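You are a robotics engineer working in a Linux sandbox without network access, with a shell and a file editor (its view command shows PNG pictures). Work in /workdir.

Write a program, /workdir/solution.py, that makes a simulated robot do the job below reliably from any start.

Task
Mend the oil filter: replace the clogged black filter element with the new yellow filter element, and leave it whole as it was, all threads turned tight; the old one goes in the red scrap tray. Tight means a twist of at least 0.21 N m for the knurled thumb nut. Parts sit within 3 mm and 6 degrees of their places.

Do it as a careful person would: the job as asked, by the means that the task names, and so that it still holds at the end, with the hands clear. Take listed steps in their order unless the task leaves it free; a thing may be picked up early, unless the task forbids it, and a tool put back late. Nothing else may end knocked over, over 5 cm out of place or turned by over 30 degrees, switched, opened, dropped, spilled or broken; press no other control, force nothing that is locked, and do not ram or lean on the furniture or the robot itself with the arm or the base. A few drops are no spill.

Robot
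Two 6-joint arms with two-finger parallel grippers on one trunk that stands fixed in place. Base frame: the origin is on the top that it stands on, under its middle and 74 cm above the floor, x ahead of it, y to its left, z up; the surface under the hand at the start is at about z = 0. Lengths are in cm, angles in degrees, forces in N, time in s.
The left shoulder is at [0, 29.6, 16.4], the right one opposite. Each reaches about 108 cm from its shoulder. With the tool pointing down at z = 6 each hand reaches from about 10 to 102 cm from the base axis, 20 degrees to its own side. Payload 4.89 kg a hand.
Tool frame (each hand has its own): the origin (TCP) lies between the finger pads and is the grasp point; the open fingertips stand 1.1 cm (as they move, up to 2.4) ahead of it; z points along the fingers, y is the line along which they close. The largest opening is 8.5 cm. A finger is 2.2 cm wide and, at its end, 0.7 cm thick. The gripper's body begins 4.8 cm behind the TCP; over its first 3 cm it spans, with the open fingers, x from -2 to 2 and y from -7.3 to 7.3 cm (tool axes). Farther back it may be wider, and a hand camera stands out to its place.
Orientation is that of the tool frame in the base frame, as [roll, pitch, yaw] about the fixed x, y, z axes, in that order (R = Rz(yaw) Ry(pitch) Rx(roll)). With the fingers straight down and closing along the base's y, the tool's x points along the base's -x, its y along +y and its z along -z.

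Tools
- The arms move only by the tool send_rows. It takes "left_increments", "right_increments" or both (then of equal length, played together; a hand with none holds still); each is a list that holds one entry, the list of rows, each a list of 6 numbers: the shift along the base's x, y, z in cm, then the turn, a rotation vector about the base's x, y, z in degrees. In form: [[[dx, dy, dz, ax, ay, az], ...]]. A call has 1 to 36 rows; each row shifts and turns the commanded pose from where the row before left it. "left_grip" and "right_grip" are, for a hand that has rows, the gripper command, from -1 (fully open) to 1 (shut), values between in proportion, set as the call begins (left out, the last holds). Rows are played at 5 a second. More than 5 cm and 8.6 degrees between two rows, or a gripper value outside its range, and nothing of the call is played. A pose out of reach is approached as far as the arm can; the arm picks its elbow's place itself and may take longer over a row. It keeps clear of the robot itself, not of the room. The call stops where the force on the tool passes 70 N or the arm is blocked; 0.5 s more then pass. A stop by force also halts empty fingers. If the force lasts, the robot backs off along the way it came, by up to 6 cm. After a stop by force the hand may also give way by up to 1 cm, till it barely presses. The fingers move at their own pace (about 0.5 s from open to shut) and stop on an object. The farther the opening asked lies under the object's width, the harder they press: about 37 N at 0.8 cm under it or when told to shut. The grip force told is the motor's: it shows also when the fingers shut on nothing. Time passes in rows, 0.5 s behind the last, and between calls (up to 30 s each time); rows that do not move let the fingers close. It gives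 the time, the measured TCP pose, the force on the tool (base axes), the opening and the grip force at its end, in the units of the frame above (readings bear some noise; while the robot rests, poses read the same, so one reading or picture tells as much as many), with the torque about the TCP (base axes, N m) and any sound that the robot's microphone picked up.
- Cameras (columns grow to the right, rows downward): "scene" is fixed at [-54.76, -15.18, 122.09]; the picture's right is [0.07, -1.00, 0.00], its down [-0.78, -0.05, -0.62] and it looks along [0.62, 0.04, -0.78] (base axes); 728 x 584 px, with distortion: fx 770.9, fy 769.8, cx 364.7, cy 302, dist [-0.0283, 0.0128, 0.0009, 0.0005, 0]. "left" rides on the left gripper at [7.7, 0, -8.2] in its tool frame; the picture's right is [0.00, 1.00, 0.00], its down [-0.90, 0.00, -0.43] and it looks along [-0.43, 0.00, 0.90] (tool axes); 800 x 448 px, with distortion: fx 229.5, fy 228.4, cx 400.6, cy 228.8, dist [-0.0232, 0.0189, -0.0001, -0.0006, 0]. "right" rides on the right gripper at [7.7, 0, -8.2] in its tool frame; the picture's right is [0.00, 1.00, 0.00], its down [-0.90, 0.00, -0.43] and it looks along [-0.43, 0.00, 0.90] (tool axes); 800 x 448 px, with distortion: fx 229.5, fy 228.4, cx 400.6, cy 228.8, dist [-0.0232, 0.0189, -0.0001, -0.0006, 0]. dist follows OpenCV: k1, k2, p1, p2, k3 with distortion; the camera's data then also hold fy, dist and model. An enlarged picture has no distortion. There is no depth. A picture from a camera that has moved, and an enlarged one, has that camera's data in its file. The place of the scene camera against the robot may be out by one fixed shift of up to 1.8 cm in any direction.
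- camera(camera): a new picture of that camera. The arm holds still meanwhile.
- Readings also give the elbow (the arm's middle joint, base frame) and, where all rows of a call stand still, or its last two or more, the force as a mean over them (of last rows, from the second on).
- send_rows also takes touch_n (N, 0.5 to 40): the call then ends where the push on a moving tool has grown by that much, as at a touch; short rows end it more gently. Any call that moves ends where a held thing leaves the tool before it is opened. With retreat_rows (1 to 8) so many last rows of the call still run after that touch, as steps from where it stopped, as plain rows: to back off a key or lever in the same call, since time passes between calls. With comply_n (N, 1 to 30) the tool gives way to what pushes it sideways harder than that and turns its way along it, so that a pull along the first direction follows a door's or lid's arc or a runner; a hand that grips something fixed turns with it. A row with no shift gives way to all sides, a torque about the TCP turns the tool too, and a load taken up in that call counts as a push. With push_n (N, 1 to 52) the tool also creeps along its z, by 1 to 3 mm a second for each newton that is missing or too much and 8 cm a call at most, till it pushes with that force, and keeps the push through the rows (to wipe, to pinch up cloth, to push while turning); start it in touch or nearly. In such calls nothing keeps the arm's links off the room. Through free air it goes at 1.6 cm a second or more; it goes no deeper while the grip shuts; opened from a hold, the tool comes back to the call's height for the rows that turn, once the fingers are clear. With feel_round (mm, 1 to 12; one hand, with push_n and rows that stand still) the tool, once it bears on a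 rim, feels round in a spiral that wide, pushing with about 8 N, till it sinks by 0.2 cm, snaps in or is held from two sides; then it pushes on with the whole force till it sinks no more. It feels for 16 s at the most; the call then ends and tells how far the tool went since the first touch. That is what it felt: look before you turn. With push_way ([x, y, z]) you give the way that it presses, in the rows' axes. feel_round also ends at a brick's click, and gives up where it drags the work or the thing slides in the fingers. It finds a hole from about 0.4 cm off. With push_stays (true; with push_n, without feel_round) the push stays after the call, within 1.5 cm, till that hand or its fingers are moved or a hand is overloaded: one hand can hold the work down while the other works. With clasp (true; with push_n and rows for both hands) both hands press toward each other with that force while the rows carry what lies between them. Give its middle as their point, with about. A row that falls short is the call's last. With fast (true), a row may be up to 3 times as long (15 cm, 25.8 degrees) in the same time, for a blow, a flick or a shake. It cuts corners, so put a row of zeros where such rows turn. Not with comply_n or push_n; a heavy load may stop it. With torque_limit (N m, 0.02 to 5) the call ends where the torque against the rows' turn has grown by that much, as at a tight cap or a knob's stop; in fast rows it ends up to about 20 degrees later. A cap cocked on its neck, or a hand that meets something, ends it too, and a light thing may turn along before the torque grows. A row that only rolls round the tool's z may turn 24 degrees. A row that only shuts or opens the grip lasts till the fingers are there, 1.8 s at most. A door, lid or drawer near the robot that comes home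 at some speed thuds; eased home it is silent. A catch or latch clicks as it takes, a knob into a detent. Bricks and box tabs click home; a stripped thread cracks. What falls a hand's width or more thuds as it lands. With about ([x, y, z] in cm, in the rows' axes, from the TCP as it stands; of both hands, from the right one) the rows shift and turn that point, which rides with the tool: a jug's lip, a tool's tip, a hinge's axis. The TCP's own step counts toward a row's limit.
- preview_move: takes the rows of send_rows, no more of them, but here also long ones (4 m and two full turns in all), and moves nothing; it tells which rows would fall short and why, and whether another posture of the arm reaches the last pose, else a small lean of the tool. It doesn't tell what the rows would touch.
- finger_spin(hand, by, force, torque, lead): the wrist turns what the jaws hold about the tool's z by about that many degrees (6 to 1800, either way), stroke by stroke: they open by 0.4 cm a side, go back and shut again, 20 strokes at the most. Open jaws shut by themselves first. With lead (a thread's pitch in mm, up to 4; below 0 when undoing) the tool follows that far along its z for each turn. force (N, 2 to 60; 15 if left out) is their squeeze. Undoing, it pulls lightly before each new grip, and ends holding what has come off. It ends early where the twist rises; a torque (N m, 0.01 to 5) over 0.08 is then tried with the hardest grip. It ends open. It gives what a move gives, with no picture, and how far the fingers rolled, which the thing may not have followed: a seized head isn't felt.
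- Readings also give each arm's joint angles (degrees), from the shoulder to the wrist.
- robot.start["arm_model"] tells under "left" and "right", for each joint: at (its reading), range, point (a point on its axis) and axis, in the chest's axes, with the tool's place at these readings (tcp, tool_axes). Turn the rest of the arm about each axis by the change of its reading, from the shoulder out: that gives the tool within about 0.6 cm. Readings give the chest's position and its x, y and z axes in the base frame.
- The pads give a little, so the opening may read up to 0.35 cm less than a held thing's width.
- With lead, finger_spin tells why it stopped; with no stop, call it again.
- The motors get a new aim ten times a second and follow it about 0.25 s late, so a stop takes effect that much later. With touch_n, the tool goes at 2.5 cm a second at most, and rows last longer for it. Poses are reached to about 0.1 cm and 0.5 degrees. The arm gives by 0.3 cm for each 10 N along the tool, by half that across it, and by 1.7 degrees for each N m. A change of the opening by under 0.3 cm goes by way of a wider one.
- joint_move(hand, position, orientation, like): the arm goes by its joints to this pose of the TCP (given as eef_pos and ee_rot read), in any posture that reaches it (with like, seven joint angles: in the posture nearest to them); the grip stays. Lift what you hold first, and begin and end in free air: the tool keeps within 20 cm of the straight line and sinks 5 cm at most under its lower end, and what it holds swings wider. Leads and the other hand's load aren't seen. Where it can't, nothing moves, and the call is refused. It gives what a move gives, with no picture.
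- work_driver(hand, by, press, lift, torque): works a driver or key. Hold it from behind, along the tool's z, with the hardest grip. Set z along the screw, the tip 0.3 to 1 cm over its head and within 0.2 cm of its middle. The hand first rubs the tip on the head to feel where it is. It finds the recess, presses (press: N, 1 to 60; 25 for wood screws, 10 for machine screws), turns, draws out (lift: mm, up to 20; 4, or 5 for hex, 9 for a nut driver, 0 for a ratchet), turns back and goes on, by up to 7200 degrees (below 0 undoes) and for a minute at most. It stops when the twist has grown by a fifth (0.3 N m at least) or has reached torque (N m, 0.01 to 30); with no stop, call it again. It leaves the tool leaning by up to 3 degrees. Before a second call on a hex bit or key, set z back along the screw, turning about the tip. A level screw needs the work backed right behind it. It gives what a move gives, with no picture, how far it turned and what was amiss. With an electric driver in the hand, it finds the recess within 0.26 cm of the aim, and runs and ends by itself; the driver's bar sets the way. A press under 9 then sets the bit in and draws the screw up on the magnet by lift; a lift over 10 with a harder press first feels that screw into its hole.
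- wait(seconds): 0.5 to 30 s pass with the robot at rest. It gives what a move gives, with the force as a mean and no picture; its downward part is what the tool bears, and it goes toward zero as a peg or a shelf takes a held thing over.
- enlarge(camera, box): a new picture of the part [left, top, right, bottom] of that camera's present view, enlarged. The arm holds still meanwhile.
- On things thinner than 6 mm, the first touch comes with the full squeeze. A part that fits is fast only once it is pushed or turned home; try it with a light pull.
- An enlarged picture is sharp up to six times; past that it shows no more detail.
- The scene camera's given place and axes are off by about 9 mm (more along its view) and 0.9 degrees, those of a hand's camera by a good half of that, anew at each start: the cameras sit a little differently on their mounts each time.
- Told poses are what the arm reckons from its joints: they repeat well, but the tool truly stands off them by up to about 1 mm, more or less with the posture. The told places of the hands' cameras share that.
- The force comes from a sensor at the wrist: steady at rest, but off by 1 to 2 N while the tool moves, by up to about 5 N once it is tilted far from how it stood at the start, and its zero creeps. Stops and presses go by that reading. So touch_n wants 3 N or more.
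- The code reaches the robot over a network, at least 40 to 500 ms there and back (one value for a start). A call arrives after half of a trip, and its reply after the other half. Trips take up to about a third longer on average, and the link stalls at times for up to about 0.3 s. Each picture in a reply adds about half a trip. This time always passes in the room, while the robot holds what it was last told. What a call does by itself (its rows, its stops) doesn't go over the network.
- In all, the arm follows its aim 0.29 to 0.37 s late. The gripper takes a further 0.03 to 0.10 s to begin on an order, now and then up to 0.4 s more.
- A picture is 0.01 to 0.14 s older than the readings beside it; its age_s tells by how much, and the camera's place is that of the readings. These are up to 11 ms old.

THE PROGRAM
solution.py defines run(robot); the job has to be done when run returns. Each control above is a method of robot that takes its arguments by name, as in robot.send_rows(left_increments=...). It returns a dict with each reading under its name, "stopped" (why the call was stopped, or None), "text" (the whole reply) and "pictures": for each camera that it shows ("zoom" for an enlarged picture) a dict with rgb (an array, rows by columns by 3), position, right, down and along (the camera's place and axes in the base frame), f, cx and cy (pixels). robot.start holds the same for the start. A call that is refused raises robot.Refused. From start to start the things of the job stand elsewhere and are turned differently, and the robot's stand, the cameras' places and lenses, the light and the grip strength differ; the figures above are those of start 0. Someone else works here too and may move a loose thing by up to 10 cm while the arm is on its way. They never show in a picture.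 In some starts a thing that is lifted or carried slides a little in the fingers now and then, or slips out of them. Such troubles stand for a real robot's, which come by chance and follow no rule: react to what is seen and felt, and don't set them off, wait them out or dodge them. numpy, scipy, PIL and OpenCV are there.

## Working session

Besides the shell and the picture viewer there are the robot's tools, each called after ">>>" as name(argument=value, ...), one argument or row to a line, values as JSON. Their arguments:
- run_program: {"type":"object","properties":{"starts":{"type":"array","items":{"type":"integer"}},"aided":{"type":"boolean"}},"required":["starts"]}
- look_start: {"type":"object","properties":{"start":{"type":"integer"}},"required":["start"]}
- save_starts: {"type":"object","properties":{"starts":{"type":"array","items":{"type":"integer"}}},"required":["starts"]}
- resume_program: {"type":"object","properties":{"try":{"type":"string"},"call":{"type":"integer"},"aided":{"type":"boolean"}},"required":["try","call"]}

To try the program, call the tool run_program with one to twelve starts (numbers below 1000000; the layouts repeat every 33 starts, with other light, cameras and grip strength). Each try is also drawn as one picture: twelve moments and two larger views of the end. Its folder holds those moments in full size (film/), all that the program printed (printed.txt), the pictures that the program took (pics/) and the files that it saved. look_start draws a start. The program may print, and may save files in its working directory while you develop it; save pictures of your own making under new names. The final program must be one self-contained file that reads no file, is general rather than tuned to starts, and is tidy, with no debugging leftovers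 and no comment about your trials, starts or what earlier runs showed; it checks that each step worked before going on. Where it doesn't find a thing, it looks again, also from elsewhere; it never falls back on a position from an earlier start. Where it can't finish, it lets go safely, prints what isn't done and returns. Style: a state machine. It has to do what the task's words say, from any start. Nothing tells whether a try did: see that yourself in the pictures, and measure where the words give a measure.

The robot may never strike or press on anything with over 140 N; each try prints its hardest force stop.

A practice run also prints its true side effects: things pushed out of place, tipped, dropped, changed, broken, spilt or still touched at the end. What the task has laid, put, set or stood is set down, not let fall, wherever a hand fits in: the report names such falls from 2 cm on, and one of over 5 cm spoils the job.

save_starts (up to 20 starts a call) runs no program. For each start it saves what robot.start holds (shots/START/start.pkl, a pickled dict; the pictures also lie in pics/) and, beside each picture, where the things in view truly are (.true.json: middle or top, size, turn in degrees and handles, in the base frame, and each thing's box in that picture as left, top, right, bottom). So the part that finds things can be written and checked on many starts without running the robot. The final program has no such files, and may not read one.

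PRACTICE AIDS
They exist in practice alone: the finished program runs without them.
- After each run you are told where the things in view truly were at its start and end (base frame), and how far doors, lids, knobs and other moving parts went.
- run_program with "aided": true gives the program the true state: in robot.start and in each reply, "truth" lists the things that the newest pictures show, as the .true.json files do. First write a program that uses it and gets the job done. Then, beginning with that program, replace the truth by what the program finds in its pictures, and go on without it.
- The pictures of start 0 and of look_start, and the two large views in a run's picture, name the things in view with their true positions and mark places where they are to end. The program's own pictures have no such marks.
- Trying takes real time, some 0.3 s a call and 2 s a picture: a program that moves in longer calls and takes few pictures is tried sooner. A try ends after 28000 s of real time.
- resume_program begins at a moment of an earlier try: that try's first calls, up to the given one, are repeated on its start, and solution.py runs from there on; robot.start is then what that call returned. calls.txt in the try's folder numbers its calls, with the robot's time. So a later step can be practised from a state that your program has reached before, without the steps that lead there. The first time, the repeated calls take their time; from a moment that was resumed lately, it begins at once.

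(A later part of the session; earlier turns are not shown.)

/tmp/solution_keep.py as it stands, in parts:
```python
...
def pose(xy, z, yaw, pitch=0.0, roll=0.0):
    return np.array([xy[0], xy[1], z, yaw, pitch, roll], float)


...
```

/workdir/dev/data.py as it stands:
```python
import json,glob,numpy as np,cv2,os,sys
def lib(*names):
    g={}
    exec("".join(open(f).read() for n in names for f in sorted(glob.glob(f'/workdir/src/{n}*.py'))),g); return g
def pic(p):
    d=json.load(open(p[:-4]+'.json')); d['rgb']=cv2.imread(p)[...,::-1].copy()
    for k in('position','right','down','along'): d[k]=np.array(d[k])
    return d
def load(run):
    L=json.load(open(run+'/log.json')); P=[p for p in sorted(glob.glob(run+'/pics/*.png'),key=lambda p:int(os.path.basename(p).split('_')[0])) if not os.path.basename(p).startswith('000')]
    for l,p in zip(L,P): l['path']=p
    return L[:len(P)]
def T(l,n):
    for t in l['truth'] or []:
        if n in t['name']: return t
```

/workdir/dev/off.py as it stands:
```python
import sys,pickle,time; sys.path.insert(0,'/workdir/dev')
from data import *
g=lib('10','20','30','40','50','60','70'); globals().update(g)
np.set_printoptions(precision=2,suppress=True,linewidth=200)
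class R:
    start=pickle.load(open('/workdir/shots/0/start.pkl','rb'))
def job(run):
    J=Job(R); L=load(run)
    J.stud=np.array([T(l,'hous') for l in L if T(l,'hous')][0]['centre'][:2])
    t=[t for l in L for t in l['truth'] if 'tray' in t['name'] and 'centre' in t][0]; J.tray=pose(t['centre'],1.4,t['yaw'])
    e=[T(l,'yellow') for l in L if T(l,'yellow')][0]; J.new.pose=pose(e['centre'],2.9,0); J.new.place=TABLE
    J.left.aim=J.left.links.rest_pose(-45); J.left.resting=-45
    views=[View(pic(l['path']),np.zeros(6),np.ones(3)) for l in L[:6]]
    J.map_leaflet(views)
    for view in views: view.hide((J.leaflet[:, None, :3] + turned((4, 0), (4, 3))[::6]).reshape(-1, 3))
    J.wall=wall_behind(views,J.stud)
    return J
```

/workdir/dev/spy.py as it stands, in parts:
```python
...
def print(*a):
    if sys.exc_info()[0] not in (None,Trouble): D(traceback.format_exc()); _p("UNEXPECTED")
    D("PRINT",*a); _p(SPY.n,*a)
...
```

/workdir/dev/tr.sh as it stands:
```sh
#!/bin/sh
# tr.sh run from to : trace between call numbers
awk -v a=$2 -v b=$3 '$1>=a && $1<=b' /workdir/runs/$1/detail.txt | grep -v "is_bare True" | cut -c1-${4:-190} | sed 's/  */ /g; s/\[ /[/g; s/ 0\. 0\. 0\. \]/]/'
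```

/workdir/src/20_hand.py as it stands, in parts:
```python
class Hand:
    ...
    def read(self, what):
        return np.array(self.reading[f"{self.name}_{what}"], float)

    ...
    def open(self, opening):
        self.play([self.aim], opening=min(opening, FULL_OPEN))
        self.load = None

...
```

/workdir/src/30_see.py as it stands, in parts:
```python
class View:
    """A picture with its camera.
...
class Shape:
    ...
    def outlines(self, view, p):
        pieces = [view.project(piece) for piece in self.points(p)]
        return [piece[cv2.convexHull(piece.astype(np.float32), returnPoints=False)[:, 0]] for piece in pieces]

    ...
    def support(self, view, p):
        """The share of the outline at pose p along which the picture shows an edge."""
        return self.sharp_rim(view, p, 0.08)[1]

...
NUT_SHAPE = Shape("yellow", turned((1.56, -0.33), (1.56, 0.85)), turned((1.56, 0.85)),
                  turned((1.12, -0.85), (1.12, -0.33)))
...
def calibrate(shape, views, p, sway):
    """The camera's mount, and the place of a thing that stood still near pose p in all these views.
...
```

>>> run_program(
  starts=[226,227,228,229,230,231,232,233],
  aided=true,
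)

```text
start 226: the program ran to its end; ended at 1366 s after 843 calls; force stops 0; side effects: of worn was dropped, not set down; picture: runs/029_start226/film.png
truly, at the start (base frame, cm): yellow filter element middle [16.4, -23.4, 2.9], turned 20.0 degrees; blue filter housing middle [16.0, -10.0, 8.1], turned -90.0 degrees; knurled thumb nut middle [16.0, -10.0, 12.8], turned -90.0 degrees; leaflet middle [41.2, 1.0, 13.3], turned -92.0 degrees
truly, at the end (base frame, cm): 
drops [['old element', 'put_in_tray', -1], ['new element', 'slide_on', -2], ['thumb nut', 'remove_nut']]
179 Trouble: test drop.
247 Trouble: test drop.
319 Trouble: test drop.
337 Trouble: the right arm stopped: stopped in row 6 (right hand): the held thing left the tool; the commanded pose is now the measured one.
424 Trouble: the right arm stopped: stopped in row 5 (right hand): the held thing left the tool; the commanded pose is now the measured one.
478 Trouble: something is in the way of the housing.
486 Trouble: the housing has slipped out.
602 Trouble: the thumb nut has not caught its thread.
622 Trouble: the thumb nut sat badly in the fingers.
644 Trouble: the thumb nut has missed the stud.
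654 Trouble: the thumb nut has missed the stud.
666 Trouble: the thumb nut has missed the stud.
676 Trouble: the thumb nut has missed the stud.
687 Trouble: the thumb nut has missed the stud.
698 Trouble: the thumb nut has missed the stud.
712 Trouble: the thumb nut has missed the stud.
724 Trouble: the thumb nut has missed the stud.
771 Trouble: the thumb nut has not caught its thread.
793 Trouble: the thumb nut sat badly in the fingers.
818 Trouble: the thumb nut has missed the stud.
830 Trouble: the thumb nut has missed the stud.
843 Not done: stopped at the step 'fit nut'.
843 The thumb nut is on the table.
843 The housing is on the filter.
843 The old element is on the table.
843 The new element is on the filter.

start 227: the program ran to its end; ended at 715 s after 442 calls; force stops 0; side effects: of worn was dropped, not set down; picture: runs/029_start227/film.png
truly, at the start (base frame, cm): yellow filter element middle [23.0, -15.0, 2.9], turned 115.0 degrees; blue filter housing middle [31.0, -5.0, 8.1], turned -90.0 degrees; knurled thumb nut middle [31.0, -5.0, 12.8], turned -90.0 degrees; red scrap tray top [31.9, 12.3, 0.4], turned -85.0 degrees; leaflet middle [63.9, -5.7, 13.3], turned -82.0 degrees; red scrap tray middle [31.9, 12.3, 1.4], turned -85.0 degrees
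truly, at the end (base frame, cm): yellow filter element middle [31.0, -5.0, 7.1], turned 114.0 degrees; blue filter housing middle [30.9, -5.0, 8.1], turned -84.0 degrees; knurled thumb nut middle [31.0, -5.0, 12.8], turned -102.0 degrees; clogged black filter element middle [31.7, 11.8, 3.3], turned -82.0 degrees; red scrap tray top [31.9, 12.3, 0.4], turned -85.0 degrees
drops [['old element', 'put_in_tray', -1], ['housing', 'slide_on']]
191 Trouble: test drop.
281 Trouble: the housing is not where it was.
303 Trouble: test drop.
435 The thumb nut is tightened with 0.44 N m.
442 Done: the new element is in, the nut is tight and the old element is in the tray.

start 228: the program ran to its end; ended at 770 s after 448 calls; force stops 0; side effects: of worn was dropped, not set down; picture: runs/029_start228/film.png
truly, at the start (base frame, cm): yellow filter element middle [33.4, -18.8, 2.9], turned -66.0 degrees; blue filter housing middle [31.0, -5.0, 8.1], turned -90.0 degrees; knurled thumb nut middle [31.0, -5.0, 12.8], turned -90.0 degrees; leaflet middle [57.3, -4.1, 13.3], turned -87.0 degrees
truly, at the end (base frame, cm): yellow filter element middle [31.0, -5.1, 7.1], turned -65.0 degrees; blue filter housing middle [31.0, -5.0, 8.1], turned -79.0 degrees; knurled thumb nut middle [31.0, -5.0, 12.8], turned 24.0 degrees; clogged black filter element middle [21.0, 14.4, 3.3], turned -1.0 degrees; red scrap tray top [20.8, 14.2, 0.4], turned -115.0 degrees
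drops [['old element', 'put_in_tray', -1], ['housing', 'slide_on']]
182 Trouble: test drop.
282 Trouble: test drop.
441 The thumb nut is tightened with 0.35 N m.
448 Done: the new element is in, the nut is tight and the old element is in the tray.

start 229: the program ran to its end; ended at 756 s after 458 calls; force stops 0; side effects: of worn was dropped, not set down; picture: runs/029_start229/film.png
truly, at the start (base frame, cm): yellow filter element middle [32.3, -23.8, 2.9], turned 3.0 degrees; blue filter housing middle [31.0, -5.0, 8.1], turned -90.0 degrees; knurled thumb nut middle [31.0, -5.0, 12.8], turned -90.0 degrees; red scrap tray top [30.3, 14.2, 0.4], turned -118.0 degrees; leaflet middle [56.4, -12.2, 13.3], turned -91.0 degrees; red scrap tray middle [30.3, 14.2, 1.4], turned -118.0 degrees
truly, at the end (base frame, cm): yellow filter element middle [31.0, -4.9, 7.1], turned 8.0 degrees; blue filter housing middle [31.0, -5.1, 8.1], turned -125.0 degrees; knurled thumb nut middle [31.0, -5.0, 12.8], turned 4.0 degrees; clogged black filter element middle [31.1, 14.2, 3.3], turned -67.0 degrees; red scrap tray top [30.3, 14.2, 0.4], turned -118.0 degrees
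drops [['old element', 'put_in_tray', -1], ['housing', 'slide_on']]
191 Trouble: test drop.
284 Trouble: test drop.
324 Trouble: the right arm stopped: stopped in row 5 (right hand): the held thing left the tool; the commanded pose is now the measured one.
451 The thumb nut is tightened with 0.39 N m.
458 Done: the new element is in, the nut is tight and the old element is in the tray.

start 230: the program ran to its end; ended at 932 s after 538 calls; force stops 0; side effects: of worn was dropped, not set down; picture: runs/029_start230/film.png
truly, at the start (base frame, cm): yellow filter element middle [36.7, -11.0, 2.9], turned -50.0 degrees; blue filter housing middle [26.0, -10.0, 8.1], turned -90.0 degrees; knurled thumb nut middle [26.0, -10.0, 12.8], turned -90.0 degrees; red scrap tray top [18.4, 10.1, 0.4], turned -120.0 degrees; leaflet middle [53.0, 2.1, 13.3], turned -93.0 degrees
truly, at the end (base frame, cm): 
drops [['old element', 'put_in_tray', -1], ['new element', 'slide_on', -2], ['thumb nut', 'remove_nut']]
169 Trouble: test drop.
210 Trouble: test drop.
255 Trouble: the right arm stopped: stopped in row 5 (right hand): the held thing left the tool; the commanded pose is now the measured one.
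279 Trouble: the right arm stopped: stopped in row 1 (right hand): the held thing left the tool; the commanded pose is now the measured one.
332 Trouble: test drop.
380 Trouble: the right arm stopped: stopped in row 5 (right hand): the held thing left the tool; the commanded pose is now the measured one.
531 The thumb nut is tightened with 0.39 N m.
538 Done: the new element is in, the nut is tight and the old element is in the tray.

start 231: the program ran to its end; ended at 863 s after 498 calls; force stops 0; side effects: none; picture: runs/029_start231/film.png
truly, at the start (base frame, cm): yellow filter element middle [28.5, -8.0, 2.9], turned 40.0 degrees; blue filter housing middle [18.4, -9.9, 8.1], turned -45.0 degrees; knurled thumb nut middle [18.4, -9.9, 12.8], turned -45.0 degrees; red scrap tray top [5.9, 17.8, 0.4], turned -41.0 degrees; leaflet middle [43.1, 1.5, 13.3], turned -45.0 degrees
truly, at the end (base frame, cm): yellow filter element middle [18.4, -9.8, 7.1], turned 9.0 degrees; blue filter housing middle [18.4, -9.9, 8.1], turned -45.0 degrees; knurled thumb nut middle [18.4, -9.9, 12.8], turned -12.0 degrees; clogged black filter element middle [5.8, 17.4, 3.3], turned -116.0 degrees; red scrap tray top [5.9, 17.8, 0.4], turned -41.0 degrees
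drops [['old element', 'put_in_tray', 1], ['thumb nut', 'screw_down']]
212 Trouble: test drop.
294 Trouble: the old element is not where it was.
391 Trouble: test drop.
491 The thumb nut is tightened with 0.42 N m.
498 Done: the new element is in, the nut is tight and the old element is in the tray.

start 232: the program ran to its end; ended at 820 s after 521 calls; force stops 0; side effects: of worn was dropped, not set down; picture: runs/029_start232/film.png
truly, at the start (base frame, cm): yellow filter element middle [25.8, -25.1, 2.9], turned -117.0 degrees; blue filter housing middle [26.0, -10.0, 8.1], turned -90.0 degrees; knurled thumb nut middle [26.0, -10.0, 12.8], turned -90.0 degrees; red scrap tray top [21.9, 14.4, 0.4], turned -92.0 degrees; leaflet middle [56.1, -12.8, 13.3], turned -84.0 degrees
truly, at the end (base frame, cm): yellow filter element middle [26.0, -10.0, 7.1], turned 120.0 degrees; blue filter housing middle [26.0, -10.0, 8.1], turned -45.0 degrees; knurled thumb nut middle [26.0, -10.0, 12.8], turned 132.0 degrees; clogged black filter element middle [22.0, 14.6, 3.3], turned -87.0 degrees; red scrap tray top [21.9, 14.4, 0.4], turned -92.0 degrees
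drops [['old element', 'put_in_tray', -1], ['new element', 'slide_on', -2], ['thumb nut', 'remove_nut']]
147 Trouble: test drop.
232 Trouble: test drop.
300 Trouble: test drop.
366 Trouble: the new element is not where it was.
514 The thumb nut is tightened with 0.40 N m.
521 Done: the new element is in, the nut is tight and the old element is in the tray.

start 233: the program ran to its end; ended at 735 s after 509 calls; force stops 0; side effects: none; picture: runs/029_start233/film.png
truly, at the start (base frame, cm): yellow filter element middle [6.6, -21.1, 2.9], turned 73.0 degrees; blue filter housing middle [11.0, 0.0, 8.1], turned -90.0 degrees; knurled thumb nut middle [11.0, 0.0, 12.8], turned -90.0 degrees; red scrap tray top [9.1, 17.5, 0.4], turned -70.0 degrees; leaflet middle [35.4, -13.0, 13.3], turned -87.0 degrees
truly, at the end (base frame, cm): yellow filter element middle [6.6, -21.1, 2.9], turned 73.0 degrees; blue filter housing middle [11.0, 0.0, 8.1], turned -90.0 degrees; knurled thumb nut middle [11.0, 0.0, 12.8], turned -90.0 degrees; red scrap tray top [9.1, 17.5, 0.4], turned -70.0 degrees; red scrap tray middle [9.1, 17.5, 1.4], turned -70.0 degrees; leaflet middle [35.4, -13.0, 13.3], turned -87.0 degrees
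drops [['old element', 'put_in_tray', -1], ['new element', 'slide_on', -2], ['thumb nut', 'remove_nut']]
53 Trouble: the right camera's views of the nut do not agree.
87 Trouble: the right camera's views of the nut do not agree.
129 Trouble: the right camera's views of the nut do not agree.
146 Trouble: the right camera's views of the nut do not agree.
180 Trouble: the right camera's views of the nut do not agree.
219 Trouble: the right camera's views of the nut do not agree.
254 Trouble: the right camera's views of the nut do not agree.
291 Trouble: the right camera's views of the nut do not agree.
328 Trouble: the right camera's views of the nut do not agree.
362 Trouble: the right camera's views of the nut do not agree.
398 Trouble: the right camera's views of the nut do not agree.
435 Trouble: the right camera's views of the nut do not agree.
474 Trouble: the right camera's views of the nut do not agree.
508 Trouble: the right camera's views of the nut do not agree.
509 Not done: stopped at the step 'learn right camera'.
509 The thumb nut is on the filter.
509 The housing is on the filter.
509 The old element is on the filter.
509 The new element is on the table.
```

```bash
cd /workdir; dev/tr.sh 029_start233 0 90 170 | head -50; python3 - <<'E'
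import sys; sys.path.insert(0,'dev')
from data import *
L=load('runs/029_start233')
for i,l in enumerate(L[:24]): print(i,l['path'][-14:],l['cam'],l['kind'],l['tag'])
E
```

```text
 0 0.0 look_round
 2 2.0 survey
 18 18.2 examine right thumb nut True [11.33 -0.22 11.18] sup 0.97 lik 0.95 ERR [0.33 -0.22 -1.62] 0 
 18 18.2 -> None [11.33 -0.22] [7.12 -20.94 2.9] [9.52 16.28 1.4 117.44 0. 0. ] 208 sup 0 lik 0.91 [1.6s]
 18 18.2 learn_left_camera
 22 29.1 hover left [8.43 0.56 24. 75. 0. 0. ] clr 3.8 45 
 26 33.5 hover left [11.33 -0.22 18.5 -15. 0. 0. ] clr 3.6 45 
 30 39.3 hover left [8.73 1.28 24. -120. 0. 0. ] clr 5.4 45 
 33 43.5 hover left [11.33 -0.22 18.5 -210. 0. 0. ] clr 3.6 45 
 35 44.5 learn_camera left [11.05 -0.14] [0.14 0.63 -0.18 0.23 -0.08 -0.14] [1.07 1. 0.93] sup 1.0 lik 0 
 35 44.5 learn_right_camera
 40 58.2 hover right [12.55 -2.74 24. 210. 0. 0. ] clr 7.8 -45 
 44 62.5 hover right [11.05 -0.14 18.5 120. 0. 0. ] clr 3.6 -45 
 48 68.3 hover right [11.83 -3.04 24. 15. 0. 0. ] clr 6.5 -45 
 51 72.6 hover right [11.05 -0.14 18.5 -75. 0. 0. ] clr 3.6 -45 
 53 73.6 PRINT Trouble: the right camera's views of the nut do not agree.
 53 73.6 recover
 55 76.6 learn_right_camera
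 57 85.5 hover right [12.55 -2.74 24. 210. 0. 0. ] clr 7.8 -45 
 61 89.9 hover right [11.05 -0.14 18.5 120. 0. 0. ] clr 3.6 -45 
 65 95.6 hover right [11.83 -3.04 24. 15. 0. 0. ] clr 6.5 -45 
 68 99.8 hover right [11.05 -0.14 18.5 -75. 0. 0. ] clr 3.6 -45 
 70 100.8 learn_camera right [10.94 -0.01] [0.07 0.39 -1.54 0.01 -0.15 -0.11] [1.06 1. 0.93] sup 1.0 lik 0 
 72 104.1 hover right [10.94 -0.01 14.4 -45. 0. 0. ] clr 1.8 -45 
 72 104.1 arc (np.float64(-85.16), np.float64(214.84)) 
 75 107.4 examine right thumb nut True [10.96 -0.02 12.78] sup 1.0 lik 0.86 ERR [-0.04 -0.02 -0.02] 0 
 87 123.9 gauge_stud . [11.01 0. ] 
 87 123.9 PRINT Trouble: the right camera's views of the nut do not agree.
 87 123.9 recover
 88 125.8 learn_right_camera
0 /007_right.png right camera look_round /survey 
1 /010_right.png right camera look_round /survey 
2 /012_right.png right camera look_round /survey 
3 /014_right.png right camera look_round /survey 
4 /017_right.png right camera look_round /survey 
5 /019_right.png right camera look_round /survey 
6 /020_right.png right camera look_round /survey 
7 s/021_zoom.png right enlarge look_round /survey /examine thumb nut
8 s/029_left.png left camera learn_left_camera 
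9 s/030_zoom.png left enlarge learn_left_camera 
10 s/034_zoom.png left enlarge learn_left_camera 
11 s/039_zoom.png left enlarge learn_left_camera 
12 s/042_zoom.png left enlarge learn_left_camera 
13 /052_right.png right camera learn_right_camera 
14 s/053_zoom.png right enlarge learn_right_camera 
15 s/057_zoom.png right enlarge learn_right_camera 
16 s/062_zoom.png right enlarge learn_right_camera 
17 s/065_zoom.png right enlarge learn_right_camera 
18 /073_right.png right camera learn_right_camera 
19 s/074_zoom.png right enlarge learn_right_camera 
20 s/078_zoom.png right enlarge learn_right_camera 
21 s/083_zoom.png right enlarge learn_right_camera 
22 s/086_zoom.png right enlarge learn_right_camera 
23 s/092_zoom.png right enlarge learn_right_camera /gauge_stud /examine thumb nut
```

```bash
cd /workdir && dev/tr.sh 029_start227 186 262 150 | grep -v "touch\|measure_grasp" | head -50; echo; dev/tr.sh 029_start226 500 660 170 | grep -v "touch\|swing" | cut -c1-150 | head -90
```

```text
188 310.2 put_in_tray right
189 312.7 TEST DROP ['old element', 'put_in_tray', -1] [31.53 9.03 19.8 -67.5 -0.17 0. ]
190 314.3 ! heard: thud [31.68, 11.84, 19.85] [-0.5, 0.0, -0.7] 5.48
191 315.7 PRINT Trouble: test drop.
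191 315.7 recover
193 318.4 scrap_old_element
193 318.4 find right old element
195 318.4 examine right old element False [31.68 11.92 17.87 -60.1 -0.1 -0. ] sup 0.51 lik 0.67 ERR [0.08 2.82 14.57] 0 
196 318.4 examine right old element False [31.68 11.92 17.87 -60.1 -0.1 -0. ] sup 0.26 lik 0.58 ERR [0.08 2.82 14.57] 0 [1.5s]
197 318.4 examine right old element False [31.68 11.92 17.87 -60.1 -0.1 -0. ] sup 0.47 lik 0.48 ERR [0.08 2.82 14.57] 0 [1.6s]
199 330.7 hover right [31.68 11.92 32. 120. 0. 0. ] clr 10.8 -45 
201 330.7 examine right old element False [31.68 11.92 17.87 -60.1 -0.1 -0. ] sup 0.28 lik 0.59 ERR [0.08 2.82 14.57] 0 [1.7s]
202 336.4 hover right [31.68 11.92 32. 30. 0. 0. ] clr 10.8 -45 
204 336.4 examine right old element True [31.76 9.18 2.9] sup 1.0 lik 0.89 ERR [0.16 0.08 -0.4 ] 0 
206 340.0 examine right old element True [31.68 9.15 2.9] sup 1.0 lik 0.97 ERR [0.08 0.05 -0.4 ] 0 
207 341.6 bring_in_reach old element
207 341.6 pick_up right old element [[31.68 9.15 4.8 90. 0. 0. ]]
208 344.3 hover right old element [31.68 9.15 4.8 90. 0. 0. ] clr 1.8 -45 
211 349.8 examine right old element True [31.61 9.14 3.22 0. 0.19 0. ] sup 1.0 lik 0.46 ERR [0.01 0.04 -0.08] 0 
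215 355.0 examine right old element True [31.63 9.15 3.23 0. 0.15 0. ] sup 0.99 lik 0.87 ERR [0.03 0.05 -0.07] 0 
219 360.3 set_aside right
219 360.3 free_spot right (array([14., -8.]), '.') 
220 363.2 hover right [13.92 -7.97 4.82 90. -0. 0. ] clr 4.9 -45 
227 372.0 lower right -0.05 [-0.5 -0.3 0.2] sup 0 lik 0 
230 375.4 examine right old element True [14.02 -7.93 2.9 90. 0. 0. ] sup 1.0 lik 0.44 ERR [0.02 0.07 0. ] 0 
230 375.4 pick_up right old element .
231 376.8 hover right old element [14.02 -7.93 4.8 90. 0. 0. ] clr 4.6 -45 
234 382.3 examine right old element True [14.05 -7.96 2.9 90. 0. 0. ] sup 1.0 lik 0.79 ERR [0.05 0.04 0. ] 0 
237 386.7 examine right old element True [14.03 -7.97 2.9 90. 0. 0. ] sup 1.0 lik 0.78 ERR [0.03 0.03 0. ] 0 
241 391.7 put_in_tray right
242 394.9 hover right [31.54 11.94 5.21 60. 0. 0. ] clr 3.4 -45 
243 394.9 find_tray right None [32.02 12.29 1.4 94.56 0. 0. ] sup 0 lik 0.97 
250 404.0 lower right -0.02 [-0.3 0.2 0. ] sup 0 lik 0 
253 407.2 examine right old element True [31.69 11.87 3.29 60. 0.09 0. ] sup 1.0 lik 0.79 ERR [-0.01 0.07 -0.01] 0 
254 407.2 find_tray right None [31.98 12.3 1.4 94.46 0. 0. ] sup 0 lik 0.97 
254 407.2 fit_new_element
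254 407.2 slide_on new element
254 407.2 bring_in_reach new element
254 407.2 pick_up right new element .
255 410.7 hover right new element [22.8 -15.27 4.8 60. 0. 0. ] clr 3.7 -45 
258 416.1 examine right new element True [23.07 -15. 2.9] sup 1.0 lik 0.99 ERR [0.07 -0. 0. ] 0 
261 420.6 examine right new element True [23.06 -15.01 2.9] sup 1.0 lik 0.98 ERR [0.06 -0.01 0. ] 0 

500 863.6 examine right housing True [27.61 4.67 2.9 125.03 90. 0. ] sup 0.84 lik 0.96 ERR [0.01 0.07 0. ] 90 
501 865.5 slide_on housing
501 865.5 bring_in_reach housing
501 865.5 pick_up right housing [[27.04 5.48 3.11 125.03 45. 0. ]]
502 870.9 hover right housing [27.04 5.48 3.11 125.03 45. 0. ] clr 0.0 -90 
505 876.6 examine right housing True [27.61 4.6 2.9 125.27 90. 0. ] sup 0.89 lik 0.94 ERR [0.01 0. 0. ] 90 
509 883.1 examine right housing True [27.56 4.58 2.9 124.51 90. 0. ] sup 0.92 lik 0.93 ERR [-0.04 -0.02 0. ] 90 
514 889.8 measure_grasp right True [-0.54 0.02 -0.94 41.59] [27.58 4.54 20.28] sup 0.84 lik 0.86 ERR [-0.02 0.04 -0.12] 90 
514 889.8 set_aside right
514 889.8 free_spot right (array([44., -32.]), '.') 
515 895.7 hover right [44.13 -32.18 4.96 120. -41.59 0. ] clr 4.1 -90 
516 895.7 measure_grasp right True [-0.61 0.04 -0.98 41.59] [44.09 -32.03 19.42] sup 0.85 lik 0.89 ERR [-0.01 -0.03 -0.08] 3 
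522 904.5 measure_grasp right True [-0.58 0.04 -0.98 41.59] [43.99 -31.93 3.99] sup 0.82 lik 0.89 ERR [-0.01 0.07 -0.11] 3 
522 904.5 lower right 0.09 [-1.1 -1.1 0.9] sup 0 lik 0 
525 907.9 examine right housing True [44.02 -32.05 3.9 120. 0. 0. ] sup 0.77 lik 0.86 ERR [-0.08 -0.05 0. ] 0 
525 907.9 pick_up right housing .
526 910.5 hover right housing [44.02 -32.05 4.8 120. 0. 0. ] clr 4.4 -90 
529 915.3 examine right housing True [44.03 -31.99 3.9 120. 0. 0. ] sup 0.91 lik 0.9 ERR [-0.07 0.01 0. ] 0 
532 920.7 examine right housing True [44.02 -32. 3.9 120. 0. 0. ] sup 0.89 lik 0.8 ERR [-0.08 -0. 0. ] 0 
536 926.0 measure_grasp right True [0.03 0.01 -0.99 0. ] [43.92 -31.97 18.79] sup 0.79 lik 0.67 ERR [-0.08 0.03 -0.01] 0 
537 929.7 hover right [16.02 -9.98 9.09 120. 0. 0. ] clr 3.9 -90 
538 929.7 measure_grasp right True [0.02 0.03 -0.98 0. ] [15.95 -10.02 18.83] sup 0.82 lik 0.85 ERR [-0.05 0.08 0.03] 0 
543 934.2 measure_grasp right True [0.06 0.02 -1. 0. ] [15.94 -9.99 17.82] sup 0.81 lik 0.85 ERR [-0.06 0.01 0.02] 0 
547 943.0 measure_grasp right True [-0.01 0.04 -0.95 0. ] [15.97 -10.01 8.12] sup 0.78 lik 0.83 ERR [-0.03 -0.01 0.02] 0 
547 943.0 lower right 0.02 [0.3 0. 0.5] sup 0 lik 0 
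550 946.1 examine right housing True [15.88 -9.88 7.92] sup 0.88 lik 0.92 ERR [-0.12 0.12 -0.18] 0 
550 946.1 fit_nut
550 946.1 screw_down
550 946.1 bring_in_reach thumb nut
550 946.1 pick_up right thumb nut .
551 949.8 hover right thumb nut [32.22 -32.11 2.5 120. 0. 0. ] clr 4.3 -90 
554 957.2 examine right thumb nut True [32.06 -32.04 0.3 150. 0.57 0. ] sup 0.99 lik 0.97 ERR [-0.04 0.06 -0.6 ] 180 
557 961.2 examine right thumb nut True [32.06 -32.11 0.43 150. 0.9 0. ] sup 1.0 lik 0.98 ERR [-0.04 -0.01 -0.47] 180 
561 966.4 measure_grasp right True [0.13 0.04 -1.99 0.58] [31.93 -32.04 17.79] sup 0.98 lik 0.87 ERR [-0.07 0.06 -0.51] 180 
562 969.5 hover right [15.99 -9.96 14.4 120. 0. 0. ] clr 9.4 -90 
562 969.5 arc (np.float64(-100.87), np.float64(199.13)) 
562 969.5 set_nut_on_stud 199.13
564 972.4 measure_grasp right True [0.16 -0.04 -2.03 0.58] [15.76 -10.06 17.71] sup 0.98 lik 0.96 ERR [-0.14 0.04 -0.59] 179 
567 974.9 measure_grasp right True [0.11 -0.05 -1.97 0.58] [16.03 -9.93 14.82] sup 0.98 lik 0.97 ERR [-0.07 0.07 -0.48] 179 
571 979.6 measure_grasp right True [0.09 -0.03 -1.98 0.58] [16. -9.96 13.43] sup 0.96 lik 0.97 ERR [-0.1 0.04 -0.57] 179 
571 979.6 lower right -0.32 [-1. 0.3 -1. ] sup 0 lik 0 
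573 985.1 turn_nut False [-3.6 1.6 0.2] 0.0 
579 996.5 pull_at_nut 1.5 [-0.4 -0.2 0.3] [15.98 -10. 15.09] 13.55 
580 1000.7 turn_nut False [0.4 -0.4 3.2] 0.03 
587 1013.0 pull_at_nut 1.7 [-0.6 -0.5 0.3] [15.96 -10.02 15.07] 13.55 
588 1017.2 turn_nut False [-0.9 -0.8 3.7] 0.03 
594 1028.6 pull_at_nut 1.3 [-0.3 0.4 1. ] [16.03 -9.99 15.09] 13.55 
595 1032.8 turn_nut False [0.5 0.2 3.6] 0.02 
601 1044.1 pull_at_nut 1.0 [-0.4 -1.3 1. ] [16.01 -9.98 15.06] 13.55 
602 1045.1 PRINT Trouble: the thumb nut has not caught its thread.
602 1045.1 recover
604 1049.0 fit_nut
604 1049.0 screw_down
605 1050.0 hover right [15.99 -9.96 14.4 195. 0. 0. ] clr 9.4 -90 
605 1050.0 arc (np.float64(-100.87), np.float64(199.13)) 
605 1050.0 set_nut_on_stud 199.13
607 1051.0 measure_grasp right True [0.13 -0.05 -2.83 -0. ] [15.83 -9.98 16.95] sup 0.98 lik 0.96 ERR [-0.17 0.02 -0.65] 180 
609 1052.4 measure_grasp right True [0.09 -0.08 -2.76 -0. ] [16.01 -9.95 14.8 ] sup 0.99 lik 0.97 ERR [-0.09 0.05 -0.6 ] 180 
610 1053.7 set_aside right
610 1053.7 free_spot right (array([12., 4.]), '.') 
612 1057.1 hover right [12.12 4. 3.61 225. 0. 0. ] clr 3.4 -90 
613 1057.1 measure_grasp right True [0.02 -0.07 -2.81 -0. ] [12.06 3.97 16.94] sup 0.98 lik 0.96 ERR [-0.14 0.07 -0.56] 180 
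619 1066.6 measure_grasp right True [0.04 -0.03 -2.81 -0. ] [12.01 3.94 0.28] sup 0.98 lik 0.95 ERR [-0.09 0.04 -0.62] 180 
619 1066.6 lower right -0.57 [-0.5 -0.7 0.7] sup 0 lik 0 
622 1070.2 examine right thumb nut True [12.18 4.1 0.85 225. 0. 0. ] sup 0.99 lik 0.96 ERR [0.08 0.2 -0.05] 180 
622 1070.2 PRINT Trouble: the thumb nut sat badly in the fingers.
622 1070.2 recover
623 1071.7 fit_nut
623 1071.7 screw_down
623 1071.7 bring_in_reach thumb nut
623 1071.7 pick_up right thumb nut .
624 1072.7 hover right thumb nut [12.18 4.1 2.5 225. 0. 0. ] clr 2.4 -90 
627 1079.9 examine right thumb nut True [12.08 4.01 0.4 225. 1.03 0. ] sup 0.99 lik 0.97 ERR [-0.02 0.11 -0.5 ] 180 
630 1084.0 examine right thumb nut True [12.05 4. 0.4 225. 1.53 0. ] sup 0.97 lik 0.97 ERR [-0.05 0.1 -0.5 ] 180 
634 1088.6 measure_grasp right True [0.03 -0.07 -1.95 1.53] [11.99 3.96 17.86] sup 0.94 lik 0.96 ERR [-0.11 0.06 -0.54] 180 
635 1090.8 hover right [15.99 -9.96 14.4 210. 0. 0. ] clr 9.4 -90 
635 1090.8 arc (np.float64(-100.87), np.float64(199.13)) 
635 1090.8 set_nut_on_stud 199.13
637 1092.0 measure_grasp right True [0.1 -0.05 -1.98 1.53] [15.9 -9.96 17.8 ] sup 0.95 lik 0.96 ERR [-0.1 0.04 -0.6 ] 180 
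640 1094.6 measure_grasp right True [0.09 -0.07 -1.97 1.53] [16.02 -9.99 14.75] sup 0.97 lik 0.97 ERR [-0.08 0.01 -0.55] 178 
644 1099.5 measure_grasp right True [0.08 -0.04 -2. 1.53] [16.01 -9.97 13.03] sup 0.95 lik 0.96 ERR [-0.09 0.03 -0.47] 178 
644 1099.5 lower right -0.72 [-0.2 0.4 -0.7] sup 0 lik 0 
644 1099.5 PRINT Trouble: the thumb nut has missed the stud.
644 1099.5 recover
646 1103.6 fit_nut
646 1103.6 screw_down
647 1104.7 hover right [15.99 -9.96 14.4 195. 0. 0. ] clr 9.4 -90 
647 1104.7 arc (np.float64(-100.87), np.float64(199.13)) 
647 1104.7 set_nut_on_stud 199.13
649 1105.7 measure_grasp right True [0.11 -0.03 -2. 1.53] [15.92 -9.89 17.76] sup 0.96 lik 0.96 ERR [-0.08 0.01 -0.54] 179 
```

```bash
cd /workdir && cat > dev/cal233.py <<'E'
exec(open('/workdir/dev/off.py').read())
L=load('runs/029_start233')
idx=[14,15,16,17]+[19,20,21,22,24,25]
V=[View(pic(L[i]['path']),np.array(L[i]['mount']),np.array(L[i]['white'])) for i in idx]
print([L[i]['mount'] for i in idx][-1], L[14]['white'])
ims=[]
for vs,sway,p in ((V[:4],1.0,pose((11.05,-0.14),12.85,0)),(V[4:8],1.0,pose((11.05,-0.14),12.85,0)),(V[4:],0.04,pose((11.01,0),12.85,0))):
    m,pl,s=calibrate(NUT_SHAPE,vs,p,sway); print(m,pl,s)
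    for v in vs:
        c=View(v.picture,m,v.white); print('   %.2f'%NUT_SHAPE.support(c,pl),end='')
        im=v.picture['rgb'][...,::-1].copy()
        for o in NUT_SHAPE.outlines(c,pl): cv2.polylines(im,[np.round(o).astype(np.int32)],True,(0,255,0),1)
        ims.append(cv2.resize(im,(380,340)))
    print()
ims=ims[:4]+ims[8:]; ims+=[0*ims[0]]*2
cv2.imwrite('/tmp/m.png',np.vstack([np.hstack(ims[i:i+4]) for i in (0,4,8)]))
E
rm -f /tmp/m.png; python3 dev/cal233.py; dev/tr.sh 029_start226 177 215 150 | grep -v "touch" | head -30
```

```text
[0.06718119474874751, 0.39011952725901633, -1.54381777776916, 0.008620773226873978, -0.14903317825566056, -0.10988143260446641] [1.062857142857143, 1.0048543689320388, 0.9323467230443975]
[ 0.08  0.4  -1.56 -0.04 -0.14 -0.05] [10.94 -0.02 12.85  0.    0.    0.  ] 1.0
   1.00   1.00   1.00   1.00
[ 0.07  0.39 -1.55  0.02 -0.14 -0.11] [10.94 -0.01 12.85  0.    0.    0.  ] 1.0
   1.00   0.99   1.00   1.00
[ 0.02  0.17  1.13 -0.21 -0.08  0.09] [11.03 -0.   12.85  0.    0.    0.  ] 0.33183788073002507
   0.36   0.31   0.27   0.22   0.53   0.45
177 319.4 TEST DROP ['thumb nut', 'remove_nut'] [17.84 -7.19 19.8 -77.59 0.05 0. ]
178 320.8 ! heard: thud [19.73, -4.45, 19.9] [0.1, 0.4, 0.1] 4.29
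179 322.2 PRINT Trouble: test drop.
179 322.2 recover
181 324.8 remove_nut
181 324.8 find right thumb nut
183 324.8 examine right thumb nut True [23.39 -9.24 1.88 0. -19.54 0. ] sup 0.81 lik 0.85 ERR [-0.41 0.96 0.98] 180 [2.4s]
185 328.7 examine right thumb nut True [23.65 -9.98 0.49 0. -0.37 0. ] sup 0.98 lik 0.98 ERR [-0.15 0.22 -0.41] 180 
187 330.4 examine right thumb nut True [23.54 -9.86 0.85] sup 0.99 lik 0.98 ERR [-0.26 0.34 -0.05] 180 [1.6s]
189 334.6 examine right thumb nut True [23.53 -9.74 0.85] sup 1.0 lik 0.97 ERR [-0.27 0.46 -0.05] 180 
190 336.3 bring_in_reach thumb nut
190 336.3 pick_up right thumb nut [[23.53 -9.74 2.5 180. 0. 0. ]]
191 344.0 hover right thumb nut [23.53 -9.74 2.5 180. 0. 0. ] clr 0.2 -45 
194 351.4 examine right thumb nut True [23.73 -10.1 0.39 0. -0.47 0. ] sup 1.0 lik 0.97 ERR [-0.07 0.1 -0.51] 180 
198 356.6 examine right thumb nut True [23.74 -10.11 0.37 0. -0.08 0. ] sup 1.0 lik 0.97 ERR [-0.06 0.09 -0.53] 180 
202 361.4 measure_grasp right True [0.11 -0.05 -2.16 0.08] [23.64 -10.09 17.6 ] sup 0.98 lik 0.93 ERR [-0.06 0.11 -0.6 ] 180 
202 361.4 set_aside right
202 361.4 free_spot right (array([32., -32.]), '.') 
203 365.2 hover right [32.08 -32.1 3.01 150. -0.08 0. ] clr 3.1 -45 
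204 365.2 measure_grasp right True [0.13 -0.02 -2.55 0.08] [31.91 -32.02 17.28] sup 0.98 lik 0.92 ERR [-0.09 0.08 -0.52] 180 
210 374.7 measure_grasp right True [0.15 -0.04 -2.54 0.08] [32.02 -32.03 0.3 ] sup 0.94 lik 0.87 ERR [-0.08 0.07 -0.6 ] 180 
210 374.7 lower right -0.55 [0.1 0. 0.7] sup 0 lik 0 
213 378.3 examine right thumb nut True [32.22 -32.11 0.85 150. 0. 0. ] sup 0.99 lik 0.97 ERR [0.12 -0.01 -0.05] 180 
213 378.3 remove_housing
213 378.3 lift_off housing
214 381.6 hover right [15.99 -9.96 9. 150. 0. 0. ] clr 3.9 -45 
```

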